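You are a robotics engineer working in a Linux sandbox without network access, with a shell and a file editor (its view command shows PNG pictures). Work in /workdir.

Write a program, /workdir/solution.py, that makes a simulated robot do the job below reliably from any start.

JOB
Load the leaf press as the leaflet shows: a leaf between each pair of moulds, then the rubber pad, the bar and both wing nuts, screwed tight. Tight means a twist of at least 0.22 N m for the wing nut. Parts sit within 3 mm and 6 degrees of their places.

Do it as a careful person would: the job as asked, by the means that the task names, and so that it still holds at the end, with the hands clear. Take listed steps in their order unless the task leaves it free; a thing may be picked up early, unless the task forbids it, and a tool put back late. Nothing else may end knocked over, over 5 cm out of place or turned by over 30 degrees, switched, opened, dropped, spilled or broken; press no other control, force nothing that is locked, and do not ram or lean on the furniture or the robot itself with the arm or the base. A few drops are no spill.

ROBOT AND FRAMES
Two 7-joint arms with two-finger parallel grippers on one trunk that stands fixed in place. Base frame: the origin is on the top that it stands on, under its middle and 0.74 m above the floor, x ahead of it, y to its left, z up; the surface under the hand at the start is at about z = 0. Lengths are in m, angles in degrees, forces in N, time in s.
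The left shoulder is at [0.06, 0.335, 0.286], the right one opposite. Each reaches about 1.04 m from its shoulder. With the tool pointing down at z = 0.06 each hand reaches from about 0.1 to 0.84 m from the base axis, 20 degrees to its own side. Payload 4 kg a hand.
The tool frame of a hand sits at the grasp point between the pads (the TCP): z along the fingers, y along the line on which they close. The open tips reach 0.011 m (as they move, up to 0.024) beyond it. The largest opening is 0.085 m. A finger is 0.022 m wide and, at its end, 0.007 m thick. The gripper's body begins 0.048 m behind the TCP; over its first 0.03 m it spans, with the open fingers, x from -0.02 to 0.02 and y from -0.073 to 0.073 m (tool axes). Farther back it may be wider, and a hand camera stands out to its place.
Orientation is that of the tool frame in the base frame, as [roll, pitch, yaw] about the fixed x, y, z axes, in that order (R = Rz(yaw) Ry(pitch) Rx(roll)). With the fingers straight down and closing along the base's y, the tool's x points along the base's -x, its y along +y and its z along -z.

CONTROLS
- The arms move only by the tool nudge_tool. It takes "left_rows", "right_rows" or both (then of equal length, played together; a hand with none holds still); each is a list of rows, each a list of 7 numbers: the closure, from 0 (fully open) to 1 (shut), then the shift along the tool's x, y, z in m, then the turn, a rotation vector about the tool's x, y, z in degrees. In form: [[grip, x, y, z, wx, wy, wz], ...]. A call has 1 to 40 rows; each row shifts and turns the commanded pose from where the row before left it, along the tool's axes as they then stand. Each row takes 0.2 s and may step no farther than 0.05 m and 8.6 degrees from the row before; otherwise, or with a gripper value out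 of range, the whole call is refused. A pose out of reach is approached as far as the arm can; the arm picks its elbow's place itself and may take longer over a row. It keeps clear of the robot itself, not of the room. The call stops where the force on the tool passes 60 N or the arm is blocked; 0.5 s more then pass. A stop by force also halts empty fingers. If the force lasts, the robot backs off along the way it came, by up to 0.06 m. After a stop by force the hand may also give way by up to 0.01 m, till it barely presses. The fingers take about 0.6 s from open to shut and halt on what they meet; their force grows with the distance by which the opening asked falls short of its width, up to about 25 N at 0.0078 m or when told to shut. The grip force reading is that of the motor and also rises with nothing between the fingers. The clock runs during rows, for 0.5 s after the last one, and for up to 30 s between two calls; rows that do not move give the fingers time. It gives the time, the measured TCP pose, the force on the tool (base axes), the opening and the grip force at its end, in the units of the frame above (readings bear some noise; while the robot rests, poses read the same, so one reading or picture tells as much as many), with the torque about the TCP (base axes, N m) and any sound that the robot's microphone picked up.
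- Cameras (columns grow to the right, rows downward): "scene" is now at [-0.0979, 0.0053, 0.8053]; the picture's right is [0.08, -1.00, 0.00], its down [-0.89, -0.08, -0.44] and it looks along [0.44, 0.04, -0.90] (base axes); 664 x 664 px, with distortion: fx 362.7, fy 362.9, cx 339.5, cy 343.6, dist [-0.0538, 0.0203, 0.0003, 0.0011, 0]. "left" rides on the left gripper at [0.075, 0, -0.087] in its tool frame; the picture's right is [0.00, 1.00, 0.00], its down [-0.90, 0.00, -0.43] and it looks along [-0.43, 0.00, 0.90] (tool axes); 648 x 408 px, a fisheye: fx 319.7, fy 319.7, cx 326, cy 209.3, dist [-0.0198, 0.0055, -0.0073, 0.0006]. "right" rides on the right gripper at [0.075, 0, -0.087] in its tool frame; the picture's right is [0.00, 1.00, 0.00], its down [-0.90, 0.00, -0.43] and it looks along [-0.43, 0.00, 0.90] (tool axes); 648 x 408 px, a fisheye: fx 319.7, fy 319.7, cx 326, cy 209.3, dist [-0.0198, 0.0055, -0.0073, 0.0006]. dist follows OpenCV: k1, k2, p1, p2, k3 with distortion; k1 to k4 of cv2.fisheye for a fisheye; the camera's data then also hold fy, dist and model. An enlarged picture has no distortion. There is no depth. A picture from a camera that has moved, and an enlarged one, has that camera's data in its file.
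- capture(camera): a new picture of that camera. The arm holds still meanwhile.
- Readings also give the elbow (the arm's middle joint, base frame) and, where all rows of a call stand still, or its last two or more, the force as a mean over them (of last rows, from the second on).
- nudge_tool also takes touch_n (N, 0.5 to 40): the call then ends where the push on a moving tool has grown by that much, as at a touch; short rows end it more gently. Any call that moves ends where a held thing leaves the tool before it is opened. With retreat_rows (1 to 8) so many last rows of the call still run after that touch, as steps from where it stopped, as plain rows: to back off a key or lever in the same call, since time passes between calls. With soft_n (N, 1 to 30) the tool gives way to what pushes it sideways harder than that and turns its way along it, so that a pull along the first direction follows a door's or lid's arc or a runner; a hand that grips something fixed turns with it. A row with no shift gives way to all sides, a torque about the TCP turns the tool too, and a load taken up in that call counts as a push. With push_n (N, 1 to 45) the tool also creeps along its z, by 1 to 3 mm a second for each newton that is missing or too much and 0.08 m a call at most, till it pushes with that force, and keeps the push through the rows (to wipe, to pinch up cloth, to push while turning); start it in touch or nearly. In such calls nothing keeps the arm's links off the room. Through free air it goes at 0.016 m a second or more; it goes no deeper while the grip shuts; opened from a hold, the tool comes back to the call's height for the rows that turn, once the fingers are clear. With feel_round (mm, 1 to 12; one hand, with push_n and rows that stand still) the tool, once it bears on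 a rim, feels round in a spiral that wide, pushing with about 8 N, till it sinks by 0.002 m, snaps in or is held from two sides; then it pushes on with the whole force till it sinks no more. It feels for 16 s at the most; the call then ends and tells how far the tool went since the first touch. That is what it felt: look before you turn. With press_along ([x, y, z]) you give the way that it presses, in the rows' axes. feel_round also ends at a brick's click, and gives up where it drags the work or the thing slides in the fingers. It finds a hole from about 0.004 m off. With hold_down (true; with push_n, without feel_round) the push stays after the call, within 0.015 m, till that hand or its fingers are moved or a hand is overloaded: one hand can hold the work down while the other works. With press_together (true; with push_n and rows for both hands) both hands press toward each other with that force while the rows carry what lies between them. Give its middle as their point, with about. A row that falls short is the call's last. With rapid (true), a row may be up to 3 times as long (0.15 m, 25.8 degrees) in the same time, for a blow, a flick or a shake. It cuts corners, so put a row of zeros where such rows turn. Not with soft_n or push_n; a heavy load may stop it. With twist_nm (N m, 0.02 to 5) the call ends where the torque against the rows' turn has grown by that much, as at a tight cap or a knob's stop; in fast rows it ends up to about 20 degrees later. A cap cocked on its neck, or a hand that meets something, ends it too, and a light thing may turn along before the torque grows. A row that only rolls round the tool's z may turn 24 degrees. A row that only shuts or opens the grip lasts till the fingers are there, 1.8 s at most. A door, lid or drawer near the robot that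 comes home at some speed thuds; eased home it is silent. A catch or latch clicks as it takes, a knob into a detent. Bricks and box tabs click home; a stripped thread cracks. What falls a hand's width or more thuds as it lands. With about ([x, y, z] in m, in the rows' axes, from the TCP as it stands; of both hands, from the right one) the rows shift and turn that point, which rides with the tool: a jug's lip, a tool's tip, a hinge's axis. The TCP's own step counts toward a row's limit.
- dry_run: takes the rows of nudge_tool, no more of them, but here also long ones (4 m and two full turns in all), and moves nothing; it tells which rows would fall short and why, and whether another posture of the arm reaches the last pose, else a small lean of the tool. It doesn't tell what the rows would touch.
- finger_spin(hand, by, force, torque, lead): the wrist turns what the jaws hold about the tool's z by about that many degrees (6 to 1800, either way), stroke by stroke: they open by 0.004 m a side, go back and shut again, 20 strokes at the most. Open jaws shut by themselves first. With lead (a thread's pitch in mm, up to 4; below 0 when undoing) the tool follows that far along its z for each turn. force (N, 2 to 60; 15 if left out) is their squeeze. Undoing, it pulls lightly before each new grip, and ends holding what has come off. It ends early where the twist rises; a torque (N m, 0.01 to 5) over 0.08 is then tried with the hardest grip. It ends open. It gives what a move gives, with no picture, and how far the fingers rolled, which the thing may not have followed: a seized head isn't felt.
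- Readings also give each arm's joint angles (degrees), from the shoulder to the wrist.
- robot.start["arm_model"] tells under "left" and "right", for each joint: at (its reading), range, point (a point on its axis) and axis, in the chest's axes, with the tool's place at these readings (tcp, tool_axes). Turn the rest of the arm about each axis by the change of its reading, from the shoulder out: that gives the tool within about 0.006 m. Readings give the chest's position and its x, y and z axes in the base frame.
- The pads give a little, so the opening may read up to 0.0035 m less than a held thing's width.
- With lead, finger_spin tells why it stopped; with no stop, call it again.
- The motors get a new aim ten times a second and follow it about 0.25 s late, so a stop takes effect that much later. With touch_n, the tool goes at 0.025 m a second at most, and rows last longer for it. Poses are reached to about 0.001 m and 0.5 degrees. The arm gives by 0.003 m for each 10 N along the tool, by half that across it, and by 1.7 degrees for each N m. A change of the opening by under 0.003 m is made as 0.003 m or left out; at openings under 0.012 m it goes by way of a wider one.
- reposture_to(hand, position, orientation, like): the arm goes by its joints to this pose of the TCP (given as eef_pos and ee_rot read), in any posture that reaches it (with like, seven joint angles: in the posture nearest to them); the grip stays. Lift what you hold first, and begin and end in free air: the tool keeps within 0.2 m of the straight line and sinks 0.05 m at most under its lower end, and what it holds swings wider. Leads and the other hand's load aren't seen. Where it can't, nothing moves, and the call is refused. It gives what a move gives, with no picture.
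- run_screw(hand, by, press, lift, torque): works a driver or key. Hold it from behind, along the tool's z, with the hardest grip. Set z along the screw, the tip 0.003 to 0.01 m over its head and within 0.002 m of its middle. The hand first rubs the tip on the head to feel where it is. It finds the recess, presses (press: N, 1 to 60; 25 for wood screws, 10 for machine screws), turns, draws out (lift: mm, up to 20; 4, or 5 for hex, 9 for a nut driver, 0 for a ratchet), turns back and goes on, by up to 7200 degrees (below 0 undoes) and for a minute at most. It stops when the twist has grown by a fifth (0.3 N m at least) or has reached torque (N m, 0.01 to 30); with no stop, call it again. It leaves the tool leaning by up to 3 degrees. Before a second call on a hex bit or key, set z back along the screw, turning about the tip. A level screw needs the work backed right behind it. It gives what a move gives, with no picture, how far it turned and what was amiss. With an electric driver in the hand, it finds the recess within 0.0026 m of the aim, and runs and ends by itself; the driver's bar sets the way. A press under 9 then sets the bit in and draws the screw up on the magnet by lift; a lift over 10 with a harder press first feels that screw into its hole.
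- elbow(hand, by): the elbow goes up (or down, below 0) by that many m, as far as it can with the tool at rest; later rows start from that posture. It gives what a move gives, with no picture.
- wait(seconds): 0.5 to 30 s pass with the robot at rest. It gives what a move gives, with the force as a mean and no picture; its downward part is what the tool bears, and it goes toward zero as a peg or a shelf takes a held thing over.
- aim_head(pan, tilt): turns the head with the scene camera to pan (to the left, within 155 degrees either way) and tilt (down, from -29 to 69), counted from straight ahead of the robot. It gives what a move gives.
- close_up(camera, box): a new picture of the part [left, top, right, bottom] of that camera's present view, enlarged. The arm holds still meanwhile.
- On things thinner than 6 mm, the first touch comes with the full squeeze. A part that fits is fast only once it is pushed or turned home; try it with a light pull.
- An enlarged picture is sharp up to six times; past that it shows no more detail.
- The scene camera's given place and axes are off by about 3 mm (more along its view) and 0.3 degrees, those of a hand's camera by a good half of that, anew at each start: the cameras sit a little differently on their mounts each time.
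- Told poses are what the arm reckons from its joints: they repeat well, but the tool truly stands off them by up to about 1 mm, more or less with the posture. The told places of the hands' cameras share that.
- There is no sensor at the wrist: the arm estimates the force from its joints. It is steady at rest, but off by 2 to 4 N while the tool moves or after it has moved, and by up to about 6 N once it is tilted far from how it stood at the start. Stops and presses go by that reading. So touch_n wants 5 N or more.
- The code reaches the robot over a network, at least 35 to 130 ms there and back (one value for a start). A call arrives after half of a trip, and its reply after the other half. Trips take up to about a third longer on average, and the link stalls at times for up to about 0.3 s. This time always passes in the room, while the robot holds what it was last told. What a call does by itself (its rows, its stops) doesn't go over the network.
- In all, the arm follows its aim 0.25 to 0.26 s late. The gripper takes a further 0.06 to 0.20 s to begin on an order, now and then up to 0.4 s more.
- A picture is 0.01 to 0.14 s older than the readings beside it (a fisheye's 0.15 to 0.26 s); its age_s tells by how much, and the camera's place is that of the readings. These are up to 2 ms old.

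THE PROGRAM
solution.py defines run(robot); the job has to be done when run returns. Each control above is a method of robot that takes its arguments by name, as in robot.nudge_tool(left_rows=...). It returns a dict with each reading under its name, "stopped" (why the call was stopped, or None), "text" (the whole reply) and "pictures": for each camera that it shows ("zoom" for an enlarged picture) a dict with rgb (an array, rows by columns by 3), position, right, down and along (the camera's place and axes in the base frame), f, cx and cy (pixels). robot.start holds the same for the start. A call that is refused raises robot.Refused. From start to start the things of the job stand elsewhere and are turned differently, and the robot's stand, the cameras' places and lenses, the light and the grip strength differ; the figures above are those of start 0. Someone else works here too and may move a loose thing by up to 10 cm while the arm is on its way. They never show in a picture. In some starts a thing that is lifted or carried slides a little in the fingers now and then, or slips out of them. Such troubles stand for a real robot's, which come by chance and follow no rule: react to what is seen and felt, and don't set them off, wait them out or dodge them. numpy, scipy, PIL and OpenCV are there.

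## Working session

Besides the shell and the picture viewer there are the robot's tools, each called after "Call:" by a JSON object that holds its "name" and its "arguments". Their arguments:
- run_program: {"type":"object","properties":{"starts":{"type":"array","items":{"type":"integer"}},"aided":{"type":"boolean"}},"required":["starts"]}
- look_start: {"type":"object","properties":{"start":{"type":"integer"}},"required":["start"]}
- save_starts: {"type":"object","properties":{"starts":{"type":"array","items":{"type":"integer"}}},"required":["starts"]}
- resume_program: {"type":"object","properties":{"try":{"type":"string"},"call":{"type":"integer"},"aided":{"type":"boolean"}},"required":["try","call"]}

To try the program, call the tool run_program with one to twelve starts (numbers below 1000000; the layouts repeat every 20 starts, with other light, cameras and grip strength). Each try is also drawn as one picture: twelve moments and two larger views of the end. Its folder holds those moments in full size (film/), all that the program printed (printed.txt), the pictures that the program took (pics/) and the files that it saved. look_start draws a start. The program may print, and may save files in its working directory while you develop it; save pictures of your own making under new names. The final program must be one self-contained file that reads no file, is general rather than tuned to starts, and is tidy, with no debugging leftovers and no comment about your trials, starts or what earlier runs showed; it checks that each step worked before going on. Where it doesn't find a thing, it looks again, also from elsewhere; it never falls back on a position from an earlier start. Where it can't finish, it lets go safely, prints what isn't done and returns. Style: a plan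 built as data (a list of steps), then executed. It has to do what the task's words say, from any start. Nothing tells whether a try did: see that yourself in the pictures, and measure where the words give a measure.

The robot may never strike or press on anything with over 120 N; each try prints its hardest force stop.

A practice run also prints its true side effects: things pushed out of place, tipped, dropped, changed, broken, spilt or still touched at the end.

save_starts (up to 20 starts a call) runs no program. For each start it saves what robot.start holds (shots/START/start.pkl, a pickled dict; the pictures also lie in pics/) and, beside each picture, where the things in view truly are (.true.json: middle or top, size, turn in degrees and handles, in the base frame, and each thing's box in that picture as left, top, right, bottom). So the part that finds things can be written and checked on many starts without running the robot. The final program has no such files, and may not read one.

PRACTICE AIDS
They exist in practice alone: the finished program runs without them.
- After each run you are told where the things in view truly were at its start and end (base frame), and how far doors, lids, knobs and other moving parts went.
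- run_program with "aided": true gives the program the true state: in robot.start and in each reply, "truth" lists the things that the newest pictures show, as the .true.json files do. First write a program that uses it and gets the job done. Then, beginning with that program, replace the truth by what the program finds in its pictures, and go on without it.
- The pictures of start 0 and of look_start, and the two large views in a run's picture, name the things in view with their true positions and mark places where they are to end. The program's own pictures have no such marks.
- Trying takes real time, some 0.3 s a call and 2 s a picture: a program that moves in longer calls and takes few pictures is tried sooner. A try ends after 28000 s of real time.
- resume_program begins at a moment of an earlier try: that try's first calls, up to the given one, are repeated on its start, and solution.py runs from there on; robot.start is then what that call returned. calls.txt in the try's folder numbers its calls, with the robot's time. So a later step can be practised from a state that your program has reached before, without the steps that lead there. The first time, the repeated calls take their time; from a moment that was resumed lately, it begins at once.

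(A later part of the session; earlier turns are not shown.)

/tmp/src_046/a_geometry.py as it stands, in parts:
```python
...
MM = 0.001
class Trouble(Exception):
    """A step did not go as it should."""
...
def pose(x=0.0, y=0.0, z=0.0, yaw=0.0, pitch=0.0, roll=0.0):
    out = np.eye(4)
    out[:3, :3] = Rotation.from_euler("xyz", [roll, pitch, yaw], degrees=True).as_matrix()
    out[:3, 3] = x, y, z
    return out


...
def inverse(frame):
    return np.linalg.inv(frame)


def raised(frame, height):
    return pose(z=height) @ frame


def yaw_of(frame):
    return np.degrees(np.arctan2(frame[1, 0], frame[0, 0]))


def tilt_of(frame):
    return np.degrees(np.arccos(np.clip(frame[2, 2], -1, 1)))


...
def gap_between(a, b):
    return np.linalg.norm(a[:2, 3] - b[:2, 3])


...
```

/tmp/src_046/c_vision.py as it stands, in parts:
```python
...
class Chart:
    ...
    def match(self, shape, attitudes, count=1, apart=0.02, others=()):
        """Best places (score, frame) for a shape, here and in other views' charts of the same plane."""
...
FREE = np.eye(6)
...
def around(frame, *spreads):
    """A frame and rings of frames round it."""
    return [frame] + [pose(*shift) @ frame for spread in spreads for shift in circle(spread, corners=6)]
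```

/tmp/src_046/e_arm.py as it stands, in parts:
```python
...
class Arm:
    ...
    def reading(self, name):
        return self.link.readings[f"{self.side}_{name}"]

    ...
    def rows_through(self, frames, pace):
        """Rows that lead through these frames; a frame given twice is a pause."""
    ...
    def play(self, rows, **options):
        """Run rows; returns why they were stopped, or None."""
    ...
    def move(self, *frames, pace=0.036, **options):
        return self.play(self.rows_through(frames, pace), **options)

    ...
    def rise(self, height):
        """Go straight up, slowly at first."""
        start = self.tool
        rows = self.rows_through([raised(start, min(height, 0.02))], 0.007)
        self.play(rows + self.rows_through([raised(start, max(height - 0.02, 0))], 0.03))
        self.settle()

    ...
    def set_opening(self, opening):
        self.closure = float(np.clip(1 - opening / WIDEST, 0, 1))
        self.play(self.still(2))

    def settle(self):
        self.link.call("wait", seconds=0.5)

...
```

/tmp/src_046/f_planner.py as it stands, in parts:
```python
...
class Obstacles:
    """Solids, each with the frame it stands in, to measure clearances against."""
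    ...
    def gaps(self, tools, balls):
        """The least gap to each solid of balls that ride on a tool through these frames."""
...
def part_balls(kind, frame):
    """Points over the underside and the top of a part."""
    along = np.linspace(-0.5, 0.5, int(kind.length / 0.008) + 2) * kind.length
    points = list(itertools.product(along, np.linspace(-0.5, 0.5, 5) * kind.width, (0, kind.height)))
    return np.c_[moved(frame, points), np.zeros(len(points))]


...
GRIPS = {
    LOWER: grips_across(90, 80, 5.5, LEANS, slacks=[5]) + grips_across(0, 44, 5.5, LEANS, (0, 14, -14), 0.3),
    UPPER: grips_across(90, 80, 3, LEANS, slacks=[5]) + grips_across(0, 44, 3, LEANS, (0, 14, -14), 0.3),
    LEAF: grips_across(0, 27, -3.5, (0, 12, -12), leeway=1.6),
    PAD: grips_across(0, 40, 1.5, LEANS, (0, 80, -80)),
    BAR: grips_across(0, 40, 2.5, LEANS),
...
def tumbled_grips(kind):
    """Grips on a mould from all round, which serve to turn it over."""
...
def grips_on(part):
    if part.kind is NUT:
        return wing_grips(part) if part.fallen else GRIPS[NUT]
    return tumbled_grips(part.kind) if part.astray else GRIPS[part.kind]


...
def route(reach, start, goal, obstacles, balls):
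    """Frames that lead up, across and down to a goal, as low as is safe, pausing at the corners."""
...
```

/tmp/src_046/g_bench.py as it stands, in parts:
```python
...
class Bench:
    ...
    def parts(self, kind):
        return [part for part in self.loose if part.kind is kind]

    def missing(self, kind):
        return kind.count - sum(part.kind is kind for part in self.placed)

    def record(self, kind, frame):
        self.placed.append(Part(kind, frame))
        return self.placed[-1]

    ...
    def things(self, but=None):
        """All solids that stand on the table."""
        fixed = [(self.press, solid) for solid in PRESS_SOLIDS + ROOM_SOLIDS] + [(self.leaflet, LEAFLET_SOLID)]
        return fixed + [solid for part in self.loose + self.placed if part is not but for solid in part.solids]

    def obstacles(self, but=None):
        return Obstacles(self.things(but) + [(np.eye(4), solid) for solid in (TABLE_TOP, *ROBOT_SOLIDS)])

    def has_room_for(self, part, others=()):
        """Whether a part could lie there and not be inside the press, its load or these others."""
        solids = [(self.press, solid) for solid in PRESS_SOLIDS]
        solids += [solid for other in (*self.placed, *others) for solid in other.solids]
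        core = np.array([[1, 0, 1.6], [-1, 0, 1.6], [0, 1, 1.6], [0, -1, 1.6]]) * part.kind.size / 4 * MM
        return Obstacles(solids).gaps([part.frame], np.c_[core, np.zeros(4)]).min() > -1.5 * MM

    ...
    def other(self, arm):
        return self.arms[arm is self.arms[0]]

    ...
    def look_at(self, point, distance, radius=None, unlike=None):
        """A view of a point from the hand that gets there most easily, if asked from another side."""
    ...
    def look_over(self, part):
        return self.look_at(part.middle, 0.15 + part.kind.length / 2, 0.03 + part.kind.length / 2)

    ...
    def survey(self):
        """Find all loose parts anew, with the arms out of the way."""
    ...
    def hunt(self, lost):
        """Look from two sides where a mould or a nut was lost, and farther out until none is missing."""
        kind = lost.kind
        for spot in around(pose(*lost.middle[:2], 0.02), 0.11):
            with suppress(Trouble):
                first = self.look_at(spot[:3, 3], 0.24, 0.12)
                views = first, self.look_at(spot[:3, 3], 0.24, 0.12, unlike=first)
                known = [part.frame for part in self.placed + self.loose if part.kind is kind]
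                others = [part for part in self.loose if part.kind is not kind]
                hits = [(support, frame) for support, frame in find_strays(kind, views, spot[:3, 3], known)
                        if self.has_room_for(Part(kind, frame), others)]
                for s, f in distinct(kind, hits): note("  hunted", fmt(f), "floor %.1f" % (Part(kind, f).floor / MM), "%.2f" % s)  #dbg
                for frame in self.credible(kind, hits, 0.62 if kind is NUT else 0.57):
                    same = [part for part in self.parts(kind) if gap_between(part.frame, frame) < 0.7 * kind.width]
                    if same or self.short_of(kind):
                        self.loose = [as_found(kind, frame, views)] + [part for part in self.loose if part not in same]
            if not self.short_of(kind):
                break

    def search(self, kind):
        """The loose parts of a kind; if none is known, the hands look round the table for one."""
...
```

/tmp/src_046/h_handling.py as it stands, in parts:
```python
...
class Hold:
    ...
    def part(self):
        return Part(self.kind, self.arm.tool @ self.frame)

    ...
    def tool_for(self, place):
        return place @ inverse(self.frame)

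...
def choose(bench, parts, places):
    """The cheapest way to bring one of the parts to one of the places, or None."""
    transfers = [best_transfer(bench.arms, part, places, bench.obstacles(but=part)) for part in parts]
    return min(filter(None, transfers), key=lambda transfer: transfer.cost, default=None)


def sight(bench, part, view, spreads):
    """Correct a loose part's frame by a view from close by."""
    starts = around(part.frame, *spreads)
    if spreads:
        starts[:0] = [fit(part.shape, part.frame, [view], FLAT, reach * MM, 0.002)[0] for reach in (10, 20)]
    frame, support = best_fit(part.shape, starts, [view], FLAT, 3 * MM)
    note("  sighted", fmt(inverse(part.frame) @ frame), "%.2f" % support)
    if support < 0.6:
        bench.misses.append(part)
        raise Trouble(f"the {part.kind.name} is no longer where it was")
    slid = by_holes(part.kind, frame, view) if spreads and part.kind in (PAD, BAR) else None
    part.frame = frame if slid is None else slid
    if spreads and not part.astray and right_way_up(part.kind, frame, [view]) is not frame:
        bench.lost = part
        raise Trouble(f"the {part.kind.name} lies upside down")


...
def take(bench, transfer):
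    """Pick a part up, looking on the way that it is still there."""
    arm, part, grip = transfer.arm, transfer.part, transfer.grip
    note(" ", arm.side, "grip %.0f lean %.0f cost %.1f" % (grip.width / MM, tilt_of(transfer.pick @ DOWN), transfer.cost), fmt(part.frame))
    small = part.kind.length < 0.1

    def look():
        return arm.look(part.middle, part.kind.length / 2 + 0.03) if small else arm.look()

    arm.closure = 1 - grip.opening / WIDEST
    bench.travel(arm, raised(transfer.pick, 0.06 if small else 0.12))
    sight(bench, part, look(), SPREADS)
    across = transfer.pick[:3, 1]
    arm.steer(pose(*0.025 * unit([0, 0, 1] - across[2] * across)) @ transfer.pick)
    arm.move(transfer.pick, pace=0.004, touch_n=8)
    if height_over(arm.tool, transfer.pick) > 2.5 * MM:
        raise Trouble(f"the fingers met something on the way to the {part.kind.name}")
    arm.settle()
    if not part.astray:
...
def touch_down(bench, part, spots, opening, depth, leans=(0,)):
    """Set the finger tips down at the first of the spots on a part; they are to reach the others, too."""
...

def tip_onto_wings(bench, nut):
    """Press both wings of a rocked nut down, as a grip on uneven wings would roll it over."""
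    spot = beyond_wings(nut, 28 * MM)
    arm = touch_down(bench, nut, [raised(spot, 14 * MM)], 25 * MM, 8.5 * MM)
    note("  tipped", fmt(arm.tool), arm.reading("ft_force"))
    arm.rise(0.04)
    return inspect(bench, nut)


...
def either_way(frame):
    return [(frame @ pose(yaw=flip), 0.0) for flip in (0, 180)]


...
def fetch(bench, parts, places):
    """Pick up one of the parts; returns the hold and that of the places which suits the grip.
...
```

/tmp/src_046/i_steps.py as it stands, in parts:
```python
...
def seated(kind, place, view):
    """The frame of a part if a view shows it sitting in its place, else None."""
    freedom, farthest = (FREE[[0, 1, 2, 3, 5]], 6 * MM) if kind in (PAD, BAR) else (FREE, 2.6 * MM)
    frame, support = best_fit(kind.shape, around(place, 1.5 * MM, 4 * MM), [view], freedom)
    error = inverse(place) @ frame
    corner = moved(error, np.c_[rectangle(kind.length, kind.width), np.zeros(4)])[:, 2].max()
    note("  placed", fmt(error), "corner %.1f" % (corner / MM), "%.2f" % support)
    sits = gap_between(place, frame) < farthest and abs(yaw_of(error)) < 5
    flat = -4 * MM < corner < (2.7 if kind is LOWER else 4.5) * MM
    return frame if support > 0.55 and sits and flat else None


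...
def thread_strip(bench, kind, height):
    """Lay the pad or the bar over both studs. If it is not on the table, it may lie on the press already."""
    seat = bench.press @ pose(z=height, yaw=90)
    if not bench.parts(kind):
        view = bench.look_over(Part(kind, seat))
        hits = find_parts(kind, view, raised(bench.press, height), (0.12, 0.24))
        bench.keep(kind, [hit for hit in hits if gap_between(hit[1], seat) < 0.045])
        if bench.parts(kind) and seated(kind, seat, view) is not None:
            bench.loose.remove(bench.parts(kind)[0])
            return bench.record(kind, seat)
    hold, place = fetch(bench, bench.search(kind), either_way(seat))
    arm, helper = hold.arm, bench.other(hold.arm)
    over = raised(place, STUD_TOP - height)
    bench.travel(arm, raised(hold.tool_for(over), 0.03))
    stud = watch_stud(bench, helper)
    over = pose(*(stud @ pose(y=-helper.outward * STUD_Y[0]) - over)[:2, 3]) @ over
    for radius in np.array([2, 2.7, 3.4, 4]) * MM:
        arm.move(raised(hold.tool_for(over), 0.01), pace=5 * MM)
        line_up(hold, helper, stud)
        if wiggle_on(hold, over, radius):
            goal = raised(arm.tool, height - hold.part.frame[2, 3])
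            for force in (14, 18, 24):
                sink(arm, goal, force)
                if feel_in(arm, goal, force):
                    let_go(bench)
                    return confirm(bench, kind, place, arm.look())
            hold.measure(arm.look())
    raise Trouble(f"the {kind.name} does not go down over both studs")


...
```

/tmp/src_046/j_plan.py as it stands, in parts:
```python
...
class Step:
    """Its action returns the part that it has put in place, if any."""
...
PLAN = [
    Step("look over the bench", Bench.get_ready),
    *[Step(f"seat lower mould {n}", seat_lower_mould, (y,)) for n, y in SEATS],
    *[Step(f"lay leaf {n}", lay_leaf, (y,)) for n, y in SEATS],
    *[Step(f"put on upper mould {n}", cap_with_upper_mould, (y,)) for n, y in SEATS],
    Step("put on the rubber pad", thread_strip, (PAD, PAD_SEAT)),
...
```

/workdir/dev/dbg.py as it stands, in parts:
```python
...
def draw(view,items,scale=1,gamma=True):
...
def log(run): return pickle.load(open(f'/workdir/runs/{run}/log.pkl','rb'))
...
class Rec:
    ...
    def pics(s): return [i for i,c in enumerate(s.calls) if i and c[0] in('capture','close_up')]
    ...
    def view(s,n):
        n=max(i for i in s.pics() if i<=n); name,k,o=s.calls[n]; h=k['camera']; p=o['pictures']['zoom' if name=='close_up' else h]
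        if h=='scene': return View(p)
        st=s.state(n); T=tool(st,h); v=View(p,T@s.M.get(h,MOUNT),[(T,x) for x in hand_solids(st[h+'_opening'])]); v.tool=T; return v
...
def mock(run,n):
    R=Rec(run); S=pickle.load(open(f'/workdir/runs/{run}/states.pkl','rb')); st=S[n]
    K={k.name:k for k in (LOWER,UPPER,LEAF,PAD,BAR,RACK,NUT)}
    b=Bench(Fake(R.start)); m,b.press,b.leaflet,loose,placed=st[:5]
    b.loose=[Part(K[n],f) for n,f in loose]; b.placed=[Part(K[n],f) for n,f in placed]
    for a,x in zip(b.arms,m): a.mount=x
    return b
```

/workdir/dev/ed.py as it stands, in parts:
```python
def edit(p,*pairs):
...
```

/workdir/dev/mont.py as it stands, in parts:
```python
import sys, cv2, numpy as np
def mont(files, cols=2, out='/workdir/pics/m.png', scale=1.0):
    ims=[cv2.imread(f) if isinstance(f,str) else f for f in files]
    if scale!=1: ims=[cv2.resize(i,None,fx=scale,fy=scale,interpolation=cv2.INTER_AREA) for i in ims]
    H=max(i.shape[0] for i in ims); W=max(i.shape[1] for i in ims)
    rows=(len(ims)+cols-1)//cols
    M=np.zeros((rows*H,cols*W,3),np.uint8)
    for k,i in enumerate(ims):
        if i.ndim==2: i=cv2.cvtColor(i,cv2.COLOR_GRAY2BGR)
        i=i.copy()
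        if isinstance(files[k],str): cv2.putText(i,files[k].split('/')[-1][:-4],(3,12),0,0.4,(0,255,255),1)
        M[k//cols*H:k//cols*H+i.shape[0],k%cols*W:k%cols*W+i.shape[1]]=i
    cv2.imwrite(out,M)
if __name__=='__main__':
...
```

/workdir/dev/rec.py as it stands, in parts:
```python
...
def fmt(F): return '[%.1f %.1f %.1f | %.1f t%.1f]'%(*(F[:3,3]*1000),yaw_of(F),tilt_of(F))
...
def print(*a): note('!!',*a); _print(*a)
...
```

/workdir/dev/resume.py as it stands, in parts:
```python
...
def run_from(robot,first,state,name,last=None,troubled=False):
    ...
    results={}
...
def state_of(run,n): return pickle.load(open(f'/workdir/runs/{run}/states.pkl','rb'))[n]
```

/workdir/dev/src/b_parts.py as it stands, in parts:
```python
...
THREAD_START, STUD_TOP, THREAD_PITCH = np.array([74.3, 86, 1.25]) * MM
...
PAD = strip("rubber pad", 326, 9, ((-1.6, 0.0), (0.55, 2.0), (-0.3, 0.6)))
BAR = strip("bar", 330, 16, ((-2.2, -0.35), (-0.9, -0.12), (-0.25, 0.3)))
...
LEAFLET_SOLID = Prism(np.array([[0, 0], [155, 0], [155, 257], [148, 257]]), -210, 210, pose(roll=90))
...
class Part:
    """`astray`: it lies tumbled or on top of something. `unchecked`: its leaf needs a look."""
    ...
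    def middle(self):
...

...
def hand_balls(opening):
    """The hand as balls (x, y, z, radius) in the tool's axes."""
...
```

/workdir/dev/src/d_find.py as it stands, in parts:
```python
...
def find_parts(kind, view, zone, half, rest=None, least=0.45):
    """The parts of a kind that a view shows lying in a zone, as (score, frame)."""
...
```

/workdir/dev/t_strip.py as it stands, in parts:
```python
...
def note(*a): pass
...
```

```bash
cd /workdir
cat dev/src/a_geometry.py | sed -n 1,110p; sed -n 60,209p dev/src/e_arm.py; cat dev/dbg.py
```

```text
"""Load the leaf press: lower moulds, leaves, upper moulds, pad, bar and wing nuts.

Parts are found by fitting their edges to pictures. Grips are chosen against a model of
the bench and of the arms, and each step is checked by eye or by touch.
Lengths are in metres unless multiplied by MM; angles are in degrees.
"""
import itertools
from collections import Counter
from contextlib import suppress
from dataclasses import dataclass
from functools import lru_cache

import cv2
import numpy as np
from scipy.spatial.transform import Rotation

MM = 0.001


class Trouble(Exception):
    """A step did not go as it should."""


# ---------------------------------------------------------------- geometry

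def pose(x=0.0, y=0.0, z=0.0, yaw=0.0, pitch=0.0, roll=0.0):
    out = np.eye(4)
    out[:3, :3] = Rotation.from_euler("xyz", [roll, pitch, yaw], degrees=True).as_matrix()
    out[:3, 3] = x, y, z
    return out


def moved(frame, points):
    return np.asarray(points) @ frame[:3, :3].T + frame[:3, 3]


def inverse(frame):
    return np.linalg.inv(frame)


def raised(frame, height):
    return pose(z=height) @ frame


def yaw_of(frame):
    return np.degrees(np.arctan2(frame[1, 0], frame[0, 0]))


def tilt_of(frame):
    return np.degrees(np.arccos(np.clip(frame[2, 2], -1, 1)))


def turn_between(a, b):
    """Rotation vector from frame a to frame b, in the axes of a."""
    return Rotation.from_matrix(a[:3, :3].T @ b[:3, :3]).as_rotvec(degrees=True)


def gap_between(a, b):
    return np.linalg.norm(a[:2, 3] - b[:2, 3])


def height_over(a, b):
    return a[2, 3] - b[2, 3]


def wrapped(angle, period=360.0):
    return (angle + period / 2) % period - period / 2


def unit(vectors):
    return vectors / np.maximum(np.linalg.norm(vectors, axis=-1, keepdims=True), 1e-12)


def rectangle(length, width, x=0.0, y=0.0):
    return np.array([[-1, -1], [1, -1], [1, 1], [-1, 1]]) * [length / 2, width / 2] + [x, y]


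def circle(radius, x=0.0, y=0.0, corners=32):
    angle = np.arange(corners) * 2 * np.pi / corners
    return radius * np.stack([np.cos(angle), np.sin(angle)], 1) + [x, y]


def lens(length, width, corners=16):
    """Outline of a leaf, pointed at both ends."""
    u = np.linspace(-1, 1, corners + 1)[:-1]
    side = np.stack([u * length / 2, -width / 2 * (1 - np.abs(u) ** 2.06)], 1)
    return np.vstack([side, -side])


class Prism:
    """A convex solid: an anticlockwise outline (mm) between two heights (mm)."""

    def __init__(self, outline, low, high, frame=None):
        frame = np.eye(4) if frame is None else frame
        count = len(outline)
        foot = moved(frame, np.c_[outline, np.full(count, low)] * MM)
        top = moved(frame, np.c_[outline, np.full(count, high)] * MM)
        up = np.tile(frame[:3, 2], (count, 1))
        sides = unit(np.cross(np.roll(top, -1, 0) - top, up))
        self.normals = np.vstack([sides, up[:1], -up[:1]])
        self.offsets = np.sum(self.normals * np.vstack([top, top[:1], foot[:1]]), 1)
        self.starts = np.vstack([top, foot, foot])
        self.ends = np.vstack([np.roll(top, -1, 0), np.roll(foot, -1, 0), top])
        self.faces = np.stack([np.vstack([sides] * 3),
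                               np.vstack([up, -up, np.roll(sides, 1, 0)])], 1)

    def hides(self, points, eye):
        """Which points cannot be seen from the eye for this solid."""
        outside = points @ self.normals.T - self.offsets + 0.1 * MM
        rate = (eye - points) @ self.normals.T
        return np.array([bearing, lift, 0.0, elbow, roll, bend, spin])

    def elbow(self, tool):
        """About where the elbow goes: the arm swings it sideways to help the last joint."""
        bearing, lift, *_, spin = self.joints(tool)
        return self.shoulder + moved(pose(yaw=bearing, pitch=lift), [0, 0, UPPER_ARM]) + [0, 0.85 * MM * spin, 0]

    def margin(self, tool):
        """Degrees by which the hardest-pressed joint stays within its range."""
        bearing, _, _, elbow, _, bend, spin = self.joints(tool)
        return min(3 * (95 - abs(bearing)), 3 * (145 - elbow), elbow - 15, 117 - abs(bend), 175 - abs(spin))


class Arm:
    """One arm with its gripper and its camera."""

    def __init__(self, link, side):
        self.link, self.side = link, side
        self.outward = 1 if side == "left" else -1
        joints = link.readings["arm_model"][side]["point"]
        self.reach = Reach(np.add(link.readings["chest position"], [*joints[0][:2], joints[1][2]]))
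        self.lens = link.readings["pictures"][side]
        self.mount, self.closure = MOUNT, 0.0
        self.parking = self.reach.tool([min(0, 10 * self.outward), 0.42, 0.36, 0, 0, 0])

    def reading(self, name):
        return self.link.readings[f"{self.side}_{name}"]

    @property
    def tool(self):
        roll, pitch, yaw = self.reading("ee_rot")
        return pose(*self.reading("eef_pos"), yaw, pitch, roll)

    @property
    def opening(self):
        return self.reading("opening")

    @property
    def contorted(self):
        """Whether the elbow or the wrist has swung over to where the joints soon run out."""
        return max(abs(self.reading("joint angles")[k]) for k in (2, 4)) > 95

    def rows_through(self, frames, pace):
        """Rows that lead through these frames; a frame given twice is a pause."""
        rows, at = [], self.tool
        for goal in frames:
            shift, turn = goal[:3, 3] - at[:3, 3], turn_between(at, goal)
            count = 1 + int(max(np.linalg.norm(shift) / pace, np.linalg.norm(turn) / 8.4))
            for k in range(count):
                axes = at[:3, :3] @ Rotation.from_rotvec(turn * k / count, degrees=True).as_matrix()
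                rows.append([self.closure, *(axes.T @ shift / count), *(turn / count)])
            at = goal
        return rows

    def play(self, rows, **options):
        """Run rows; returns why they were stopped, or None."""
        for first in range(0, len(rows), 40):
            chunk = np.array(rows[first:first + 40], float).tolist()
            stopped = self.link.call("nudge_tool", **{f"{self.side}_rows": chunk}, **options)["stopped"]
            if stopped:
                return stopped
        return None

    def move(self, *frames, pace=0.036, **options):
        return self.play(self.rows_through(frames, pace), **options)

    def steer(self, goal, span=0.0):
        """Move to a pose in free air and correct until the readings bear it out.

        Something held that reaches `span` from the tool has its ends brought right, too.
        """
        for gain in (1.0, 0.7, 0.7, 0.7, 0.7, 0.7):
            shift, turn = (goal - self.tool)[:3, 3], np.radians(goal[:3, :3] @ turn_between(self.tool, goal))
            if np.linalg.norm([*shift, *(0.02 * turn), 0.7 * span * turn[2]]) < 0.55 * MM:
                break
            if self.move(nudged(self.tool, gain * np.r_[shift, turn]), pace=0.015):
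                raise Trouble(f"the {self.side} hand was stopped")

    def rise(self, height):
        """Go straight up, slowly at first."""
        start = self.tool
        rows = self.rows_through([raised(start, min(height, 0.02))], 0.007)
        self.play(rows + self.rows_through([raised(start, max(height - 0.02, 0))], 0.03))
        self.settle()

    def roll(self, angle, pace=12.0, advance=0.0):
        """Rows that turn the tool about its own axis."""
        count = int(abs(angle) / pace + 0.999)
        return [[self.closure, 0, 0, advance / count, 0, 0, angle / count] for _ in range(count)]

    def press_down(self, force, rows, **options):
        down = self.tool[:3, :3].T @ [0, 0, -1]
        return self.play(rows, push_n=force, press_along=down.tolist(), **options)

    def still(self, count=1):
        return [[self.closure, 0, 0, 0, 0, 0, 0]] * count

    def set_opening(self, opening):
        self.closure = float(np.clip(1 - opening / WIDEST, 0, 1))
        self.play(self.still(2))

    def settle(self):
        self.link.call("wait", seconds=0.5)

    def reposture(self, tool):
        mirror = self.outward * np.array([-1, 1, 1, 1, 1, 1, 1])
        like = self.reach.joints(tool) * np.where(np.arange(7) % 2, 1, mirror)
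        angles = Rotation.from_matrix(tool[:3, :3]).as_euler("xyz", degrees=True)
        self.link.call("reposture_to", hand=self.side, position=tool[:3, 3].tolist(),
                       orientation=angles.tolist(), like=like.tolist())
        self.settle()

    def get_clear(self):
        """Go well up, to where the arm can change its posture."""
        for _ in range(6):
            if self.tool[2, 3] < 0.25:
                self.rise(0.28 - self.tool[2, 3])
        if self.tool[2, 3] < 0.17:
            raise Trouble(f"the {self.side} arm cannot get free")

    def viewpoint(self, point, distance, yaw, lean=0.0):
        """The tool's pose from which the camera looks at a point from this far."""
        attitude = pose(yaw=yaw) @ DOWN @ pose(pitch=lean)
        return pose(*(point - moved(attitude @ self.mount, [0, 0, distance]))) @ attitude

    def look(self, around=None, radius=0.05, hidden_by=()):
        """A view from the hand's camera, enlarged round a point if one is given."""
        camera, box = self.tool @ self.mount, None
        if around is not None:
            local = moved(inverse(camera), around)
            box = box_round(self.lens, project(self.lens, local), radius / np.linalg.norm(local))
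        own = [(self.tool, solid) for solid in hand_solids(self.opening)]
        return View(self.link.picture(self.side, box), camera, own + list(hidden_by))

    def calibrate(self):
        """Find how the camera sits on the hand from where it sees the open fingers."""
        view = View(self.link.picture(self.side, [166, 200, 486, 400]), MOUNT)
        shifts = itertools.product((0, -3, 3), (0, -2, 2, -4, 4), (0, -4, 4))
        starts = [pose(*shift) for shift in np.array(sorted(shifts, key=np.linalg.norm)) * MM]
        pads, support = fit(PADS, best_fit(PADS, starts, [view], SHIFT)[0], [view], SHIFT, stiffness=0.001)
        note("  calibrated", pads[:3, 3] / MM, "%.2f" % support)
        self.mount = inverse(pads) @ MOUNT
        return support > 0.75


def box_round(lens_data, pixel, angle):
    size = np.array(lens_data["rgb"].shape[1::-1])
    half = min(lens_data["f"] * angle, size.min() / 2)
    middle = np.clip(pixel, half, size - half)
    return [*(middle - half), *(middle + half)]
import sys,pickle,glob,json,time
sys.path.insert(0,'/workdir/dev')
from mont import mont
for _f in sorted(glob.glob('/workdir/dev/src/*.py')): exec(compile(open(_f).read(),_f,'exec'))
np.set_printoptions(precision=2,suppress=True,linewidth=170)
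STARTS=[0,1,2,3,5,7,9,10,15,17,18,19]
def data(s): return pickle.load(open(f'/workdir/runs/005_start{s}/data.pkl','rb'))
def start(s): return pickle.load(open(f'/workdir/shots/{s}/start.pkl','rb'))
def loadpic(f):
    f=f.replace('.png','').replace('.json',''); d=json.load(open(f+'.json')); d['rgb']=np.ascontiguousarray(cv2.imread(f+'.png')[...,::-1]); return d
def tool(st,h):
    r=st[h+'_ee_rot']; return pose(*st[h+'_eef_pos'],yaw=r[2],pitch=r[1],roll=r[0])
def draw(view,items,scale=1,gamma=True):
    im=view.rgb[...,::-1]
    if gamma: im=255*(im/255)**(np.log(0.55)/np.log(np.clip(np.median(im)/255,0.05,0.9)))
    im=cv2.resize(np.ascontiguousarray(im).astype(np.uint8),None,fx=scale,fy=scale,interpolation=cv2.INTER_CUBIC)
    for shape,frame in items:
        p,t,w=shape.outline(frame,view.eye,view.hidden_by)
        if len(p)==0: continue
        for u in (view.project(moved(frame,p))+0.5)*scale-0.5:
            x,y=int(round(u[0])),int(round(u[1]))
            if 0<=x<im.shape[1] and 0<=y<im.shape[0]: im[y,x]=(255,0,255) 
    return im
def note(*a): print(*a)
def save(b): pass
def fmt(F): return '[%.1f %.1f %.1f | %.1f t%.1f]'%(*(F[:3,3]*1000),yaw_of(F),tilt_of(F))
def tune(make, P, free, items, iters=5, width=0.8*MM, verbose=True):
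    """items: list of [views, frame, freedom]; refine shape params (dict, mm) jointly"""
    P=dict(P)
    for it in range(iters):
        S=make(**P); D=[]
        for k in free:
            for e in (0.002,-0.002):
                S2=make(**{**P,k:P[k]+e})
                if len(S2.points)==len(S.points): break
            D.append((S2.points-S.points)/e)
        A=np.eye(len(free))*1e-3; b=np.zeros(len(free)); ss=n=0
        for item in items:
            views,F,fr=item
            F,sup=fit(S,F,views,fr,reach=width*1.5); item[1]=F
            Js,Ks,E,W=[],[],[],[]
            for v in views:
                p,t,w=S.outline(F,v.eye,v.hidden_by)
                from scipy.spatial import cKDTree
                idx=cKDTree(np.c_[S.points,S.tangents*1e-3]).query(np.c_[p,t*1e-3])[1]
                px,ac,off,cl,sh,sc=edge_offsets(v,moved(F,p),t@F[:3,:3].T,width)
                Js.append(np.einsum('knj,nj->nk',[v.project(moved(nudged(F,1e-5*k),p))-px for k in fr],ac)/1e-5)
                Ks.append(np.einsum('knj,nj->nk',[v.project(moved(F,p+0.01*d[idx]))-px for d in D],ac)/0.01)
                E.append(off); W.append(w*sh*cl/(1+(off/max(0.5*width*sc,0.7))**2))
            J,K,E,W=np.vstack(Js),np.vstack(Ks),np.hstack(E),np.sqrt(np.hstack(W))
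            J=J*W[:,None];K=K*W[:,None];E=E*W
            Kp=K-J@np.linalg.lstsq(J,K,rcond=None)[0]
            A+=Kp.T@Kp; b+=Kp.T@E; ss+=E@E; n+=W@W
        st=np.linalg.solve(A,b)
        for k,d in zip(free,st): P[k]+=float(np.clip(d,-1,1))
        if verbose and it in (0,iters-1): print('rms px %.3f'%np.sqrt(ss/n),{k:round(P[k],2) for k in free})
    return P
def hand_views(s, tags):
    D=data(s); M={}
    for l in D['log']:
        if l['tag']=='fingers':
            T=tool(l['st'],l['hand']); F,sup=fit(PADS,T,[View(l['pic'],T@MOUNT)],SHIFT,reach=5*MM,stiffness=0.001)
            F,sup=fit(PADS,F,[View(l['pic'],T@MOUNT)],SHIFT); assert sup>0.8,(s,sup)
            M[l['hand']]=inverse(F)@T@MOUNT
    out=[]
    for l in D['log']:
        if l['tag'] in tags:
            if l['hand']=='scene': out.append((View(l['pic']),None,l))
            else:
                T=tool(l['st'],l['hand']); out.append((View(l['pic'],T@M[l['hand']]),T,l))
    return out,D['truth']
def nearest(truth,name,p):
    return min((t for t in truth if t['name']==name),key=lambda t:np.hypot(*(np.array(t['centre'][:2])-p[:2])))
def log(run): return pickle.load(open(f'/workdir/runs/{run}/log.pkl','rb'))
def lview(l): return View(l['pic'],l['frame'],[] if l['tool'] is None else [(l['tool'],s) for s in hand_solids(l['opening'])])
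NAME={LOWER:'lower mould',UPPER:'upper mould',LEAF:'leaf blank',PAD:'rubber pad',BAR:'press bar',NUT:'wing nut'}
def things(s):
    out=[]
    for c in ('scene','left','right'):
        for t in json.load(open(f'/workdir/shots/{s}/pics/000_{c}.true.json'))['things']:
            if not any(t['centre']==o['centre'] for o in out): out.append(t)
    return out
def true_parts(T):
    P=[]
    for k,n in NAME.items():
        for t in T:
            if t['name']==n:
                F=pose(*t['centre'][:2],k.rest,yaw=t['yaw']+(90 if k.count==4 else 0))
                P.append(Part(k,F@NUT_RESTS[1] if t['tilt']>45 else F))
    L=[p.frame for p in P if p.kind is LEAF]
    if L: P.append(Part(RACK,pose(*np.mean([F[:2,3] for F in L],0),yaw=yaw_of(L[0])+90)))
    return P
class Rec:
    def __init__(s,run):
        s.calls=[]; f=open(f'/workdir/runs/{run}/rec.pkl','rb')
        try:
            while True: s.calls.append(pickle.load(f))
        except EOFError: pass
        s.start=s.calls[0]; s.M={}
        for i,c in enumerate(s.calls[1:],1):
            if c[0]=='close_up' and c[1]['box']==[166,200,486,400] and c[1]['camera'] not in s.M:
                v=View(c[2]['pictures']['zoom'],MOUNT); p,_=fit(PADS,np.eye(4),[v],SHIFT,reach=5*MM,stiffness=0.001); p,_=fit(PADS,p,[v],SHIFT); s.M[c[1]['camera']]=inverse(p)@MOUNT
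    def state(s,n):
        st=dict(s.start)
        for c in s.calls[1:n+1]:
            if isinstance(c[2],dict): st.update(c[2])
        return st
    def pics(s): return [i for i,c in enumerate(s.calls) if i and c[0] in('capture','close_up')]
    def tool(s,n,h): return tool(s.state(n),h)
    def view(s,n):
        n=max(i for i in s.pics() if i<=n); name,k,o=s.calls[n]; h=k['camera']; p=o['pictures']['zoom' if name=='close_up' else h]
        if h=='scene': return View(p)
        st=s.state(n); T=tool(st,h); v=View(p,T@s.M.get(h,MOUNT),[(T,x) for x in hand_solids(st[h+'_opening'])]); v.tool=T; return v
class Fake:
    def __init__(s,start): s.start=start
def mock(run,n):
    R=Rec(run); S=pickle.load(open(f'/workdir/runs/{run}/states.pkl','rb')); st=S[n]
    K={k.name:k for k in (LOWER,UPPER,LEAF,PAD,BAR,RACK,NUT)}
    b=Bench(Fake(R.start)); m,b.press,b.leaflet,loose,placed=st[:5]
    b.loose=[Part(K[n],f) for n,f in loose]; b.placed=[Part(K[n],f) for n,f in placed]
    for a,x in zip(b.arms,m): a.mount=x
    return b
```

```bash
cd /workdir; cat > /tmp/e1.py <<'E'
exec(open('dev/ed.py').read())
edit('g_bench.py',
 (('''        """Look from two sides where a mould or a nut was lost''','''                known = [part.frame for part in self.placed + self.loose if part.kind is kind]'''),
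 '''        """Look from two sides where a part was lost, and farther out until none is missing."""
        kind, size = lost.kind, max(lost.kind.length / 2, 0.04)
        for spot in around(pose(*lost.middle[:2], 0.02), 0.11):
            with suppress(Trouble):
                first = self.look_at(spot[:3, 3], 0.2 + size, 0.08 + size)
                views = first, self.look_at(spot[:3, 3], 0.2 + size, 0.08 + size, unlike=first)
'''))
edit('f_planner.py',('''    return tumbled_grips(part.kind) if part.astray else GRIPS[part.kind]''','''    return tumbled_grips(part.kind) if part.astray and not part.kind.long else GRIPS[part.kind]'''))
edit('h_handling.py',
 ('''    small = part.kind.length < 0.1

    def look():
        return arm.look(part.middle, part.kind.length / 2 + 0.03) if small else arm.look()
''','''
    def look():
        return arm.look() if part.kind.long else arm.look(part.middle, part.kind.length / 2 + 0.03)
'''),
 ('0.06 if small else 0.12','0.12 if part.kind.long else 0.06'),
 ('if spreads and part.kind in (PAD, BAR) else None','if spreads and part.kind.long else None'),
 ('''def tip_onto_wings(bench, nut):''','''def dislodge(bench, strip):
    """Push over a strip that stands on edge, or else swing one of its ends away from the press."""
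    ground = pose(*strip.middle[:2], strip.floor + 3 * MM, yaw_of(strip.frame))
    away, half = -np.sign((inverse(ground) @ bench.press)[1, 3]), strip.kind.length / 2
    paths = [[pose(y=away * y, z=0.027) for y in (-0.03, 0.02)]] if strip.fallen else []
    paths += [[pose(end * (half + x), away * y) for x, y in ((0.035, 0), (0.005, 0), (-0.025, 0.06))]
              for end in (1, -1)]
    for path in paths:
        with suppress(Trouble):
            arm = touch_down(bench, strip, [ground @ spot for spot in path], 0.0, 0.0)
            grip = inverse(ground @ path[0]) @ arm.tool
            arm.move(*[ground @ spot @ grip for spot in path], pace=4 * MM, touch_n=20)
            note("  pushed", arm.link.readings["stopped"], fmt(inverse(ground) @ arm.tool), arm.reading("ft_force"))
            return arm.rise(0.07)


def tip_onto_wings(bench, nut):'''))
edit('i_steps.py',
 ('(FREE[[0, 1, 2, 3, 5]], 6 * MM) if kind in (PAD, BAR) else','(FREE[[0, 1, 2, 3, 5]], 6 * MM) if kind.long else'),
 (('''    """Lay the pad or the bar over both studs. If it''','''    arm, helper = hold.arm, bench.other(hold.arm)'''),
 '''    """Lay the pad or the bar over both studs. If it is not on the table, it may lie on the press."""
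    seat = bench.press @ pose(z=height, yaw=90)
    if not bench.parts(kind):
        bench.hunt(Part(kind, seat))
    strip = bench.search(kind)[0]
    if gap_between(strip.frame, seat) < 0.04 and seated(kind, seat, bench.look_over(strip)) is not None:
        bench.loose.remove(strip)
        return bench.record(kind, seat)
    if tilt_of(strip.frame) > 15 or not choose(bench, [strip], [(strip.frame, 0.0)]):
        dislodge(bench, strip)
        raise Trouble(f"the {kind.name} did not lie where it could be gripped")
    hold, place = fetch(bench, [strip], either_way(seat))
'''))
E
python3 /tmp/e1.py; grep -n "def around" -A10 dev/src/*.py; grep -h "views" runs/04[789]_*/log.txt runs/05[01]_*/log.txt | cut -c1-330
```

```text
dev/src/c_vision.py:199:def around(frame, *spreads):
dev/src/c_vision.py-200-    """A frame and rings of frames round it."""
dev/src/c_vision.py-201-    return [frame] + [pose(*shift) @ frame for spread in spreads for shift in circle(spread, corners=6)]
 35 views rubber pad 31 35 [323.9 -73.4 115.5 | 88.5 t0.4] [([0.237, -0.081, 0.005], -79.0, 0), ([0.474, -0.15, 0.008], -91.0, 0)]
 38 views rubber pad 34 38 [303.6 -70.5 116.4 | 86.9 t0.4] [([0.305, -0.068, 0.047], -93.0, 0), ([0.474, -0.15, 0.008], -91.0, 0)]
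 73 views bar 70 73 [393.6 -99.6 116.4 | 89.5 t0.1] [([0.305, -0.068, 0.047], -93.0, 0), ([0.407, -0.097, 0.02], -92.0, 90)]
 36 views rubber pad 32 36 [291.7 -69.8 115.0 | 86.1 t0.2] [([0.269, -0.061, 0.012], -90.0, 155), ([0.474, -0.15, 0.008], -91.0, 0)]
 68 views bar 65 68 [385.1 -94.5 116.0 | 89.9 t0.2] [([0.269, -0.061, 0.012], -90.0, 155), ([0.438, -0.098, 0.011], -90.0, 179)]
 34 views rubber pad 31 34 [282.2 -68.7 115.8 | 85.2 t0.2] [([0.182, -0.057, 0.005], -100.0, 0), ([0.474, -0.15, 0.008], -91.0, 0)]
 67 views bar 64 67 [373.8 -89.9 115.3 | 89.5 t0.0] [([0.182, -0.057, 0.005], -100.0, 0), ([0.373, -0.088, 0.05], -90.0, 0)]
 36 views rubber pad 33 36 [273.1 -68.0 115.9 | 84.3 t0.8] [([0.258, -0.059, 0.005], -90.0, 0), ([0.474, -0.15, 0.008], -91.0, 0)]
 71 views bar 67 71 [353.3 -82.0 115.2 | 89.9 t0.3] [([0.258, -0.059, 0.005], -90.0, 0), ([0.482, -0.095, 0.011], -86.0, 4)]
```

```bash
cd /workdir; cat > /tmp/t1.py <<'E'
exec(open('/workdir/dev/dbg.py').read())
import re
def note(*a): pass
ims=[]
for f in sorted(glob.glob('/workdir/runs/04[789]_*/log.txt')+glob.glob('/workdir/runs/05[01]_*/log.txt')):
    for l in open(f):
        m=re.match(r'\s*\d+ views (rubber pad|bar) (\d+) (\d+) \[(\S+) (\S+) .*?\] (\[\(.*)',l)
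        if not m: continue
        run,name,a,b,tr=f.split('/')[-2],m.group(1),int(m.group(2)),int(m.group(3)),eval(m.group(6))
        kind=PAD if name!='bar' else BAR; R=Rec(run); R.M=Rec('043_start83').M
        R.start={**Rec('043_start83').start,**R.start}
        n=max(i for i in R.pics() if i<a and R.calls[i][1]['camera']=='scene'); v=R.view(n); bench=mock('043_start83',321)
        v.hidden_by=[(bench.leaflet,LEAFLET_SOLID)]
        hits=find_parts(kind,v,bench.press,(0.3,0.34))
        print(run,name,tr[kind is BAR],[('%.2f'%s,fmt(F),bench.has_room_for(Part(kind,F))) for s,F in hits])
        if run.startswith('050') and kind is PAD:
            for k in (a,b): ims.append(draw(R.view(k),[]))
print(fmt(bench.press))
cv2.imwrite('/workdir/pics/m.png',np.hstack([cv2.resize(i,(600,600)) for i in ims]))
E
python3 /tmp/t1.py
```

```text
047_start83 rubber pad ([0.237, -0.081, 0.005], -79.0, 0) [('0.85', '[237.4 -84.1 0.0 | 100.3 t0.0]', np.True_)]
048_start83 rubber pad ([0.305, -0.068, 0.047], -93.0, 0) [('0.70', '[327.4 -83.9 0.0 | 86.8 t0.0]', np.False_)]
048_start83 bar ([0.407, -0.097, 0.02], -92.0, 90) []
049_start83 rubber pad ([0.269, -0.061, 0.012], -90.0, 155) [('0.83', '[273.6 -64.6 0.0 | 89.7 t0.0]', np.True_)]
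049_start83 bar ([0.438, -0.098, 0.011], -90.0, 179) [('0.76', '[441.7 -100.5 0.0 | 88.5 t0.0]', np.True_)]
050_start83 rubber pad ([0.182, -0.057, 0.005], -100.0, 0) [('0.87', '[183.4 -59.5 0.0 | 79.7 t0.0]', np.True_)]
050_start83 bar ([0.373, -0.088, 0.05], -90.0, 0) [('0.64', '[399.5 -104.9 0.0 | 90.2 t0.0]', np.True_)]
051_start83 rubber pad ([0.258, -0.059, 0.005], -90.0, 0) [('0.79', '[258.9 -62.3 0.0 | 89.8 t0.0]', np.True_)]
051_start83 bar ([0.482, -0.095, 0.011], -86.0, 4) [('0.74', '[485.1 -98.0 0.0 | 93.1 t0.0]', np.True_)]
[338.7 -76.6 0.0 | -0.1 t0.0]
```

View /workdir/pics/m.png

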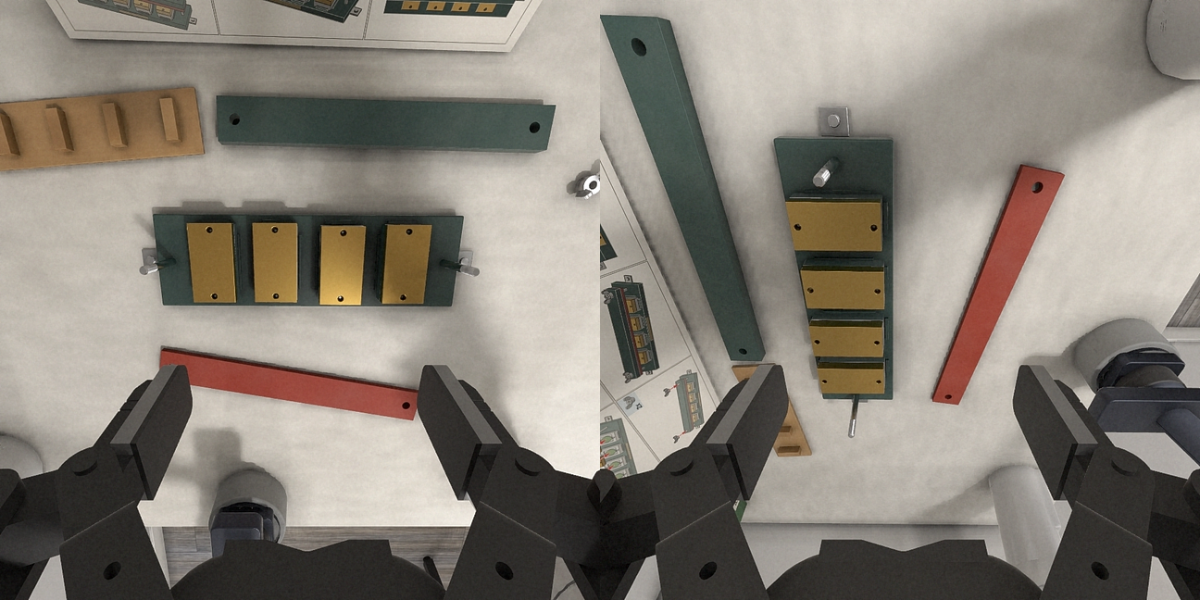

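```bash
cd /workdir; cat > /tmp/e2.py <<'E'
exec(open('dev/ed.py').read())
edit('g_bench.py',('gap_between(part.frame, frame) < 0.7 * kind.width]','gap_between(part.frame, frame) < kind.length / 3]'))
edit('h_handling.py',
 (('''def dislodge(bench, strip):''','''    for path in paths:
        with suppress'''),
 '''def within_grasp(bench, strip):
    return tilt_of(strip.frame) < 15 and choose(bench, [strip], [(strip.frame, 0.0)]) is not None


def dislodge(bench, strip):
    """Push over a strip that stands on edge, or else swing one of its ends to the side that has more room."""
    ground, half = pose(*strip.middle[:2], strip.floor + 3 * MM, yaw_of(strip.frame)), strip.kind.length / 2
    others, balls = Obstacles(bench.things(but=strip)), np.linspace([-half, 0, 0, 0], [half, 0, 0, 0], 12)
    away = max((1, -1), key=lambda side: others.gaps([ground @ pose(y=side * 0.05)], balls).min())
    paths = [[pose(y=away * y, z=0.027) for y in (-0.03, 0.02)]] if strip.fallen else []
    paths += [[pose(end * (half + x), away * y) for x, y in ((0.035, 0), (0.005, 0), (-0.025, 0.06))]
              for end in (1, -1)]
'''))
edit('i_steps.py',
 (('''    if not bench.parts(kind):
        bench.hunt(Part(kind, seat))''','''        dislodge(bench, strip)'''),
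 '''    if not any(within_grasp(bench, strip) for strip in bench.parts(kind)):
        bench.hunt([*bench.parts(kind), Part(kind, seat)][0])
    strip = bench.search(kind)[0]
    if gap_between(strip.frame, seat) < 0.04 and seated(kind, seat, bench.look_over(strip)) is not None:
        bench.loose.remove(strip)
        return bench.record(kind, seat)
    if not within_grasp(bench, strip):
'''))
E
python3 /tmp/e2.py
cat > dev/x22.py <<'E'
def stage_drop(bench,kind,height,d):
    seat=bench.press@pose(z=height,yaw=90)
    hold,place=fetch(bench,bench.search(kind),either_way(seat)); arm=hold.arm
    goal=raised(hold.tool_for(raised(place,STUD_TOP-height)),0.03)
    balls=np.vstack([hand_balls(0.04),part_balls(kind,hold.frame)])
    rows=arm.rows_through(route(arm.reach,arm.tool,goal,bench.obstacles(),balls),0.036)
    T=arm.tool; out=[]
    for r in rows:
        D=np.eye(4); D[:3,3]=r[1:4]; D[:3,:3]=Rotation.from_rotvec(r[4:],degrees=True).as_matrix()
        off=abs((inverse(bench.press)@T@hold.frame)[0,3]); new=abs((inverse(bench.press)@T@D@hold.frame)[0,3])
        if new<d:
            s=(off-d)/(off-new); out.append([r[0],*(np.array(r[1:])*s)]); break
        out.append(r); T=T@D
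    arm.play(out); note('dropping at',fmt(inverse(bench.press)@hold.part.frame)); arm.set_opening(0.05); arm.settle()
_thread=thread_strip
DROPS={}
def staged(bench,kind,height):
    if DROPS.get(kind):
        stage_drop(bench,kind,height,DROPS[kind].pop(0)); raise Trouble('staged drop')
    note('  truth',[(t['centre'],t['yaw'],t['tilt']) for t in bench.link.readings.get('truth',[]) if t['name'] in ('rubber pad','press bar')])
    return _thread(bench,kind,height)
def run(robot):
    n=int(open('/tmp/cnt').read()); open('/tmp/cnt','w').write(str(n+1))
    p,b=eval(open('/tmp/drops').read())[n]
    DROPS[PAD]=p; DROPS[BAR]=b
    for i,s in enumerate(PLAN):
        if s.action is _thread: PLAN[i]=Step(s.name,staged,s.arguments)
    first='043_start83'; run_from(robot,first,state_of(first,321),'put on the rubber pad','put on the bar')
E
echo 0 > /tmp/cnt; echo "[([0.047],[0.056]),([0.066],[0.035]),([0.035],[0.047]),([0.002],[0.002]),([0.056],[0.062]),([0.025],[0.025])]" > /tmp/drops
dev/build.sh dev/resume.py dev/x22.py dev/rec.py; python3 dev/lint.py | tail -5
```

```text
2195 solution.py
leftover 2118     old=pickle.load(open(f'/workdir/runs/{first}/rec.pkl','rb')); new=dict(robot.start); new.pop('pictures',None)
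leftover 2132 def state_of(run,n): return pickle.load(open(f'/workdir/runs/{run}/states.pkl','rb'))[n]
leftover 2165 import pickle, traceback
leftover 2172     pickle.dump(STATES,open('states.pkl','wb'))
leftover 2176     def dump(s,o): pickle.dump(o,s.f); s.f.flush()
```

Call:
{"name": "resume_program", "arguments": {"try": "043_start83", "call": 321, "aided": true}}

```text
start 83: the program ran to its end; ended at 749 s after 176 calls; force stops 0; side effects: none; picture: runs/052_start83/film.png
truly, at the start (base frame, m): lower mould middle [0.259, 0.136, 0.011], turned -91.0 degrees; leaf blank middle [0.462, 0.228, 0.019], turned -85.0 degrees; upper mould middle [0.224, -0.321, 0.006], turned -81.0 degrees; lower mould middle [0.144, 0.195, 0.011], turned -117.0 degrees; leaf blank middle [0.467, 0.173, 0.019], turned -85.0 degrees; upper mould middle [0.225, -0.406, 0.006], turned 1.0 degrees; lower mould middle [0.361, 0.158, 0.011], turned -99.0 degrees; leaf blank middle [0.471, 0.117, 0.019], turned -85.0 degrees; upper mould middle [0.325, -0.323, 0.006], turned -92.0 degrees; lower mould middle [0.272, 0.293, 0.011], turned -98.0 degrees; leaf blank middle [0.476, 0.061, 0.019], turned -85.0 degrees; upper mould middle [0.328, -0.449, 0.006], turned -110.0 degrees; rubber pad middle [0.186, -0.074, 0.005], turned -103.0 degrees; press bar middle [0.474, -0.15, 0.008], turned -91.0 degrees; wing nut middle [0.419, -0.374, 0.012], turned -46.0 degrees; wing nut middle [0.42, -0.476, 0.01], turned 2.0 degrees
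truly, at the end (base frame, m): lower mould middle [0.338, -0.175, 0.027], turned -90.0 degrees; upper mould middle [0.337, -0.11, 0.036], turned -90.0 degrees; lower mould middle [0.337, -0.109, 0.027], turned 90.0 degrees; upper mould middle [0.339, -0.042, 0.036], turned -90.0 degrees; lower mould middle [0.338, 0.022, 0.027], turned 90.0 degrees; upper mould middle [0.338, -0.175, 0.036], turned -90.0 degrees; lower mould middle [0.339, -0.042, 0.027], turned -90.0 degrees; upper mould middle [0.339, 0.022, 0.036], turned 90.0 degrees; rubber pad middle [0.338, -0.077, 0.047], turned -90.0 degrees; press bar middle [0.338, -0.076, 0.059], turned -90.0 degrees; wing nut middle [0.419, -0.374, 0.012], turned -46.0 degrees; wing nut middle [0.42, -0.476, 0.01], turned 2.0 degrees; green stock box middle [0.648, 0.374, 0.029], turned -88.0 degrees; leaf rest middle [0.496, 0.149, 0.009], turned -79.0 degrees
put on the rubber pad: staged drop
put on the bar: staged drop
put on the bar: the bar is no longer where it was
left: 0
```

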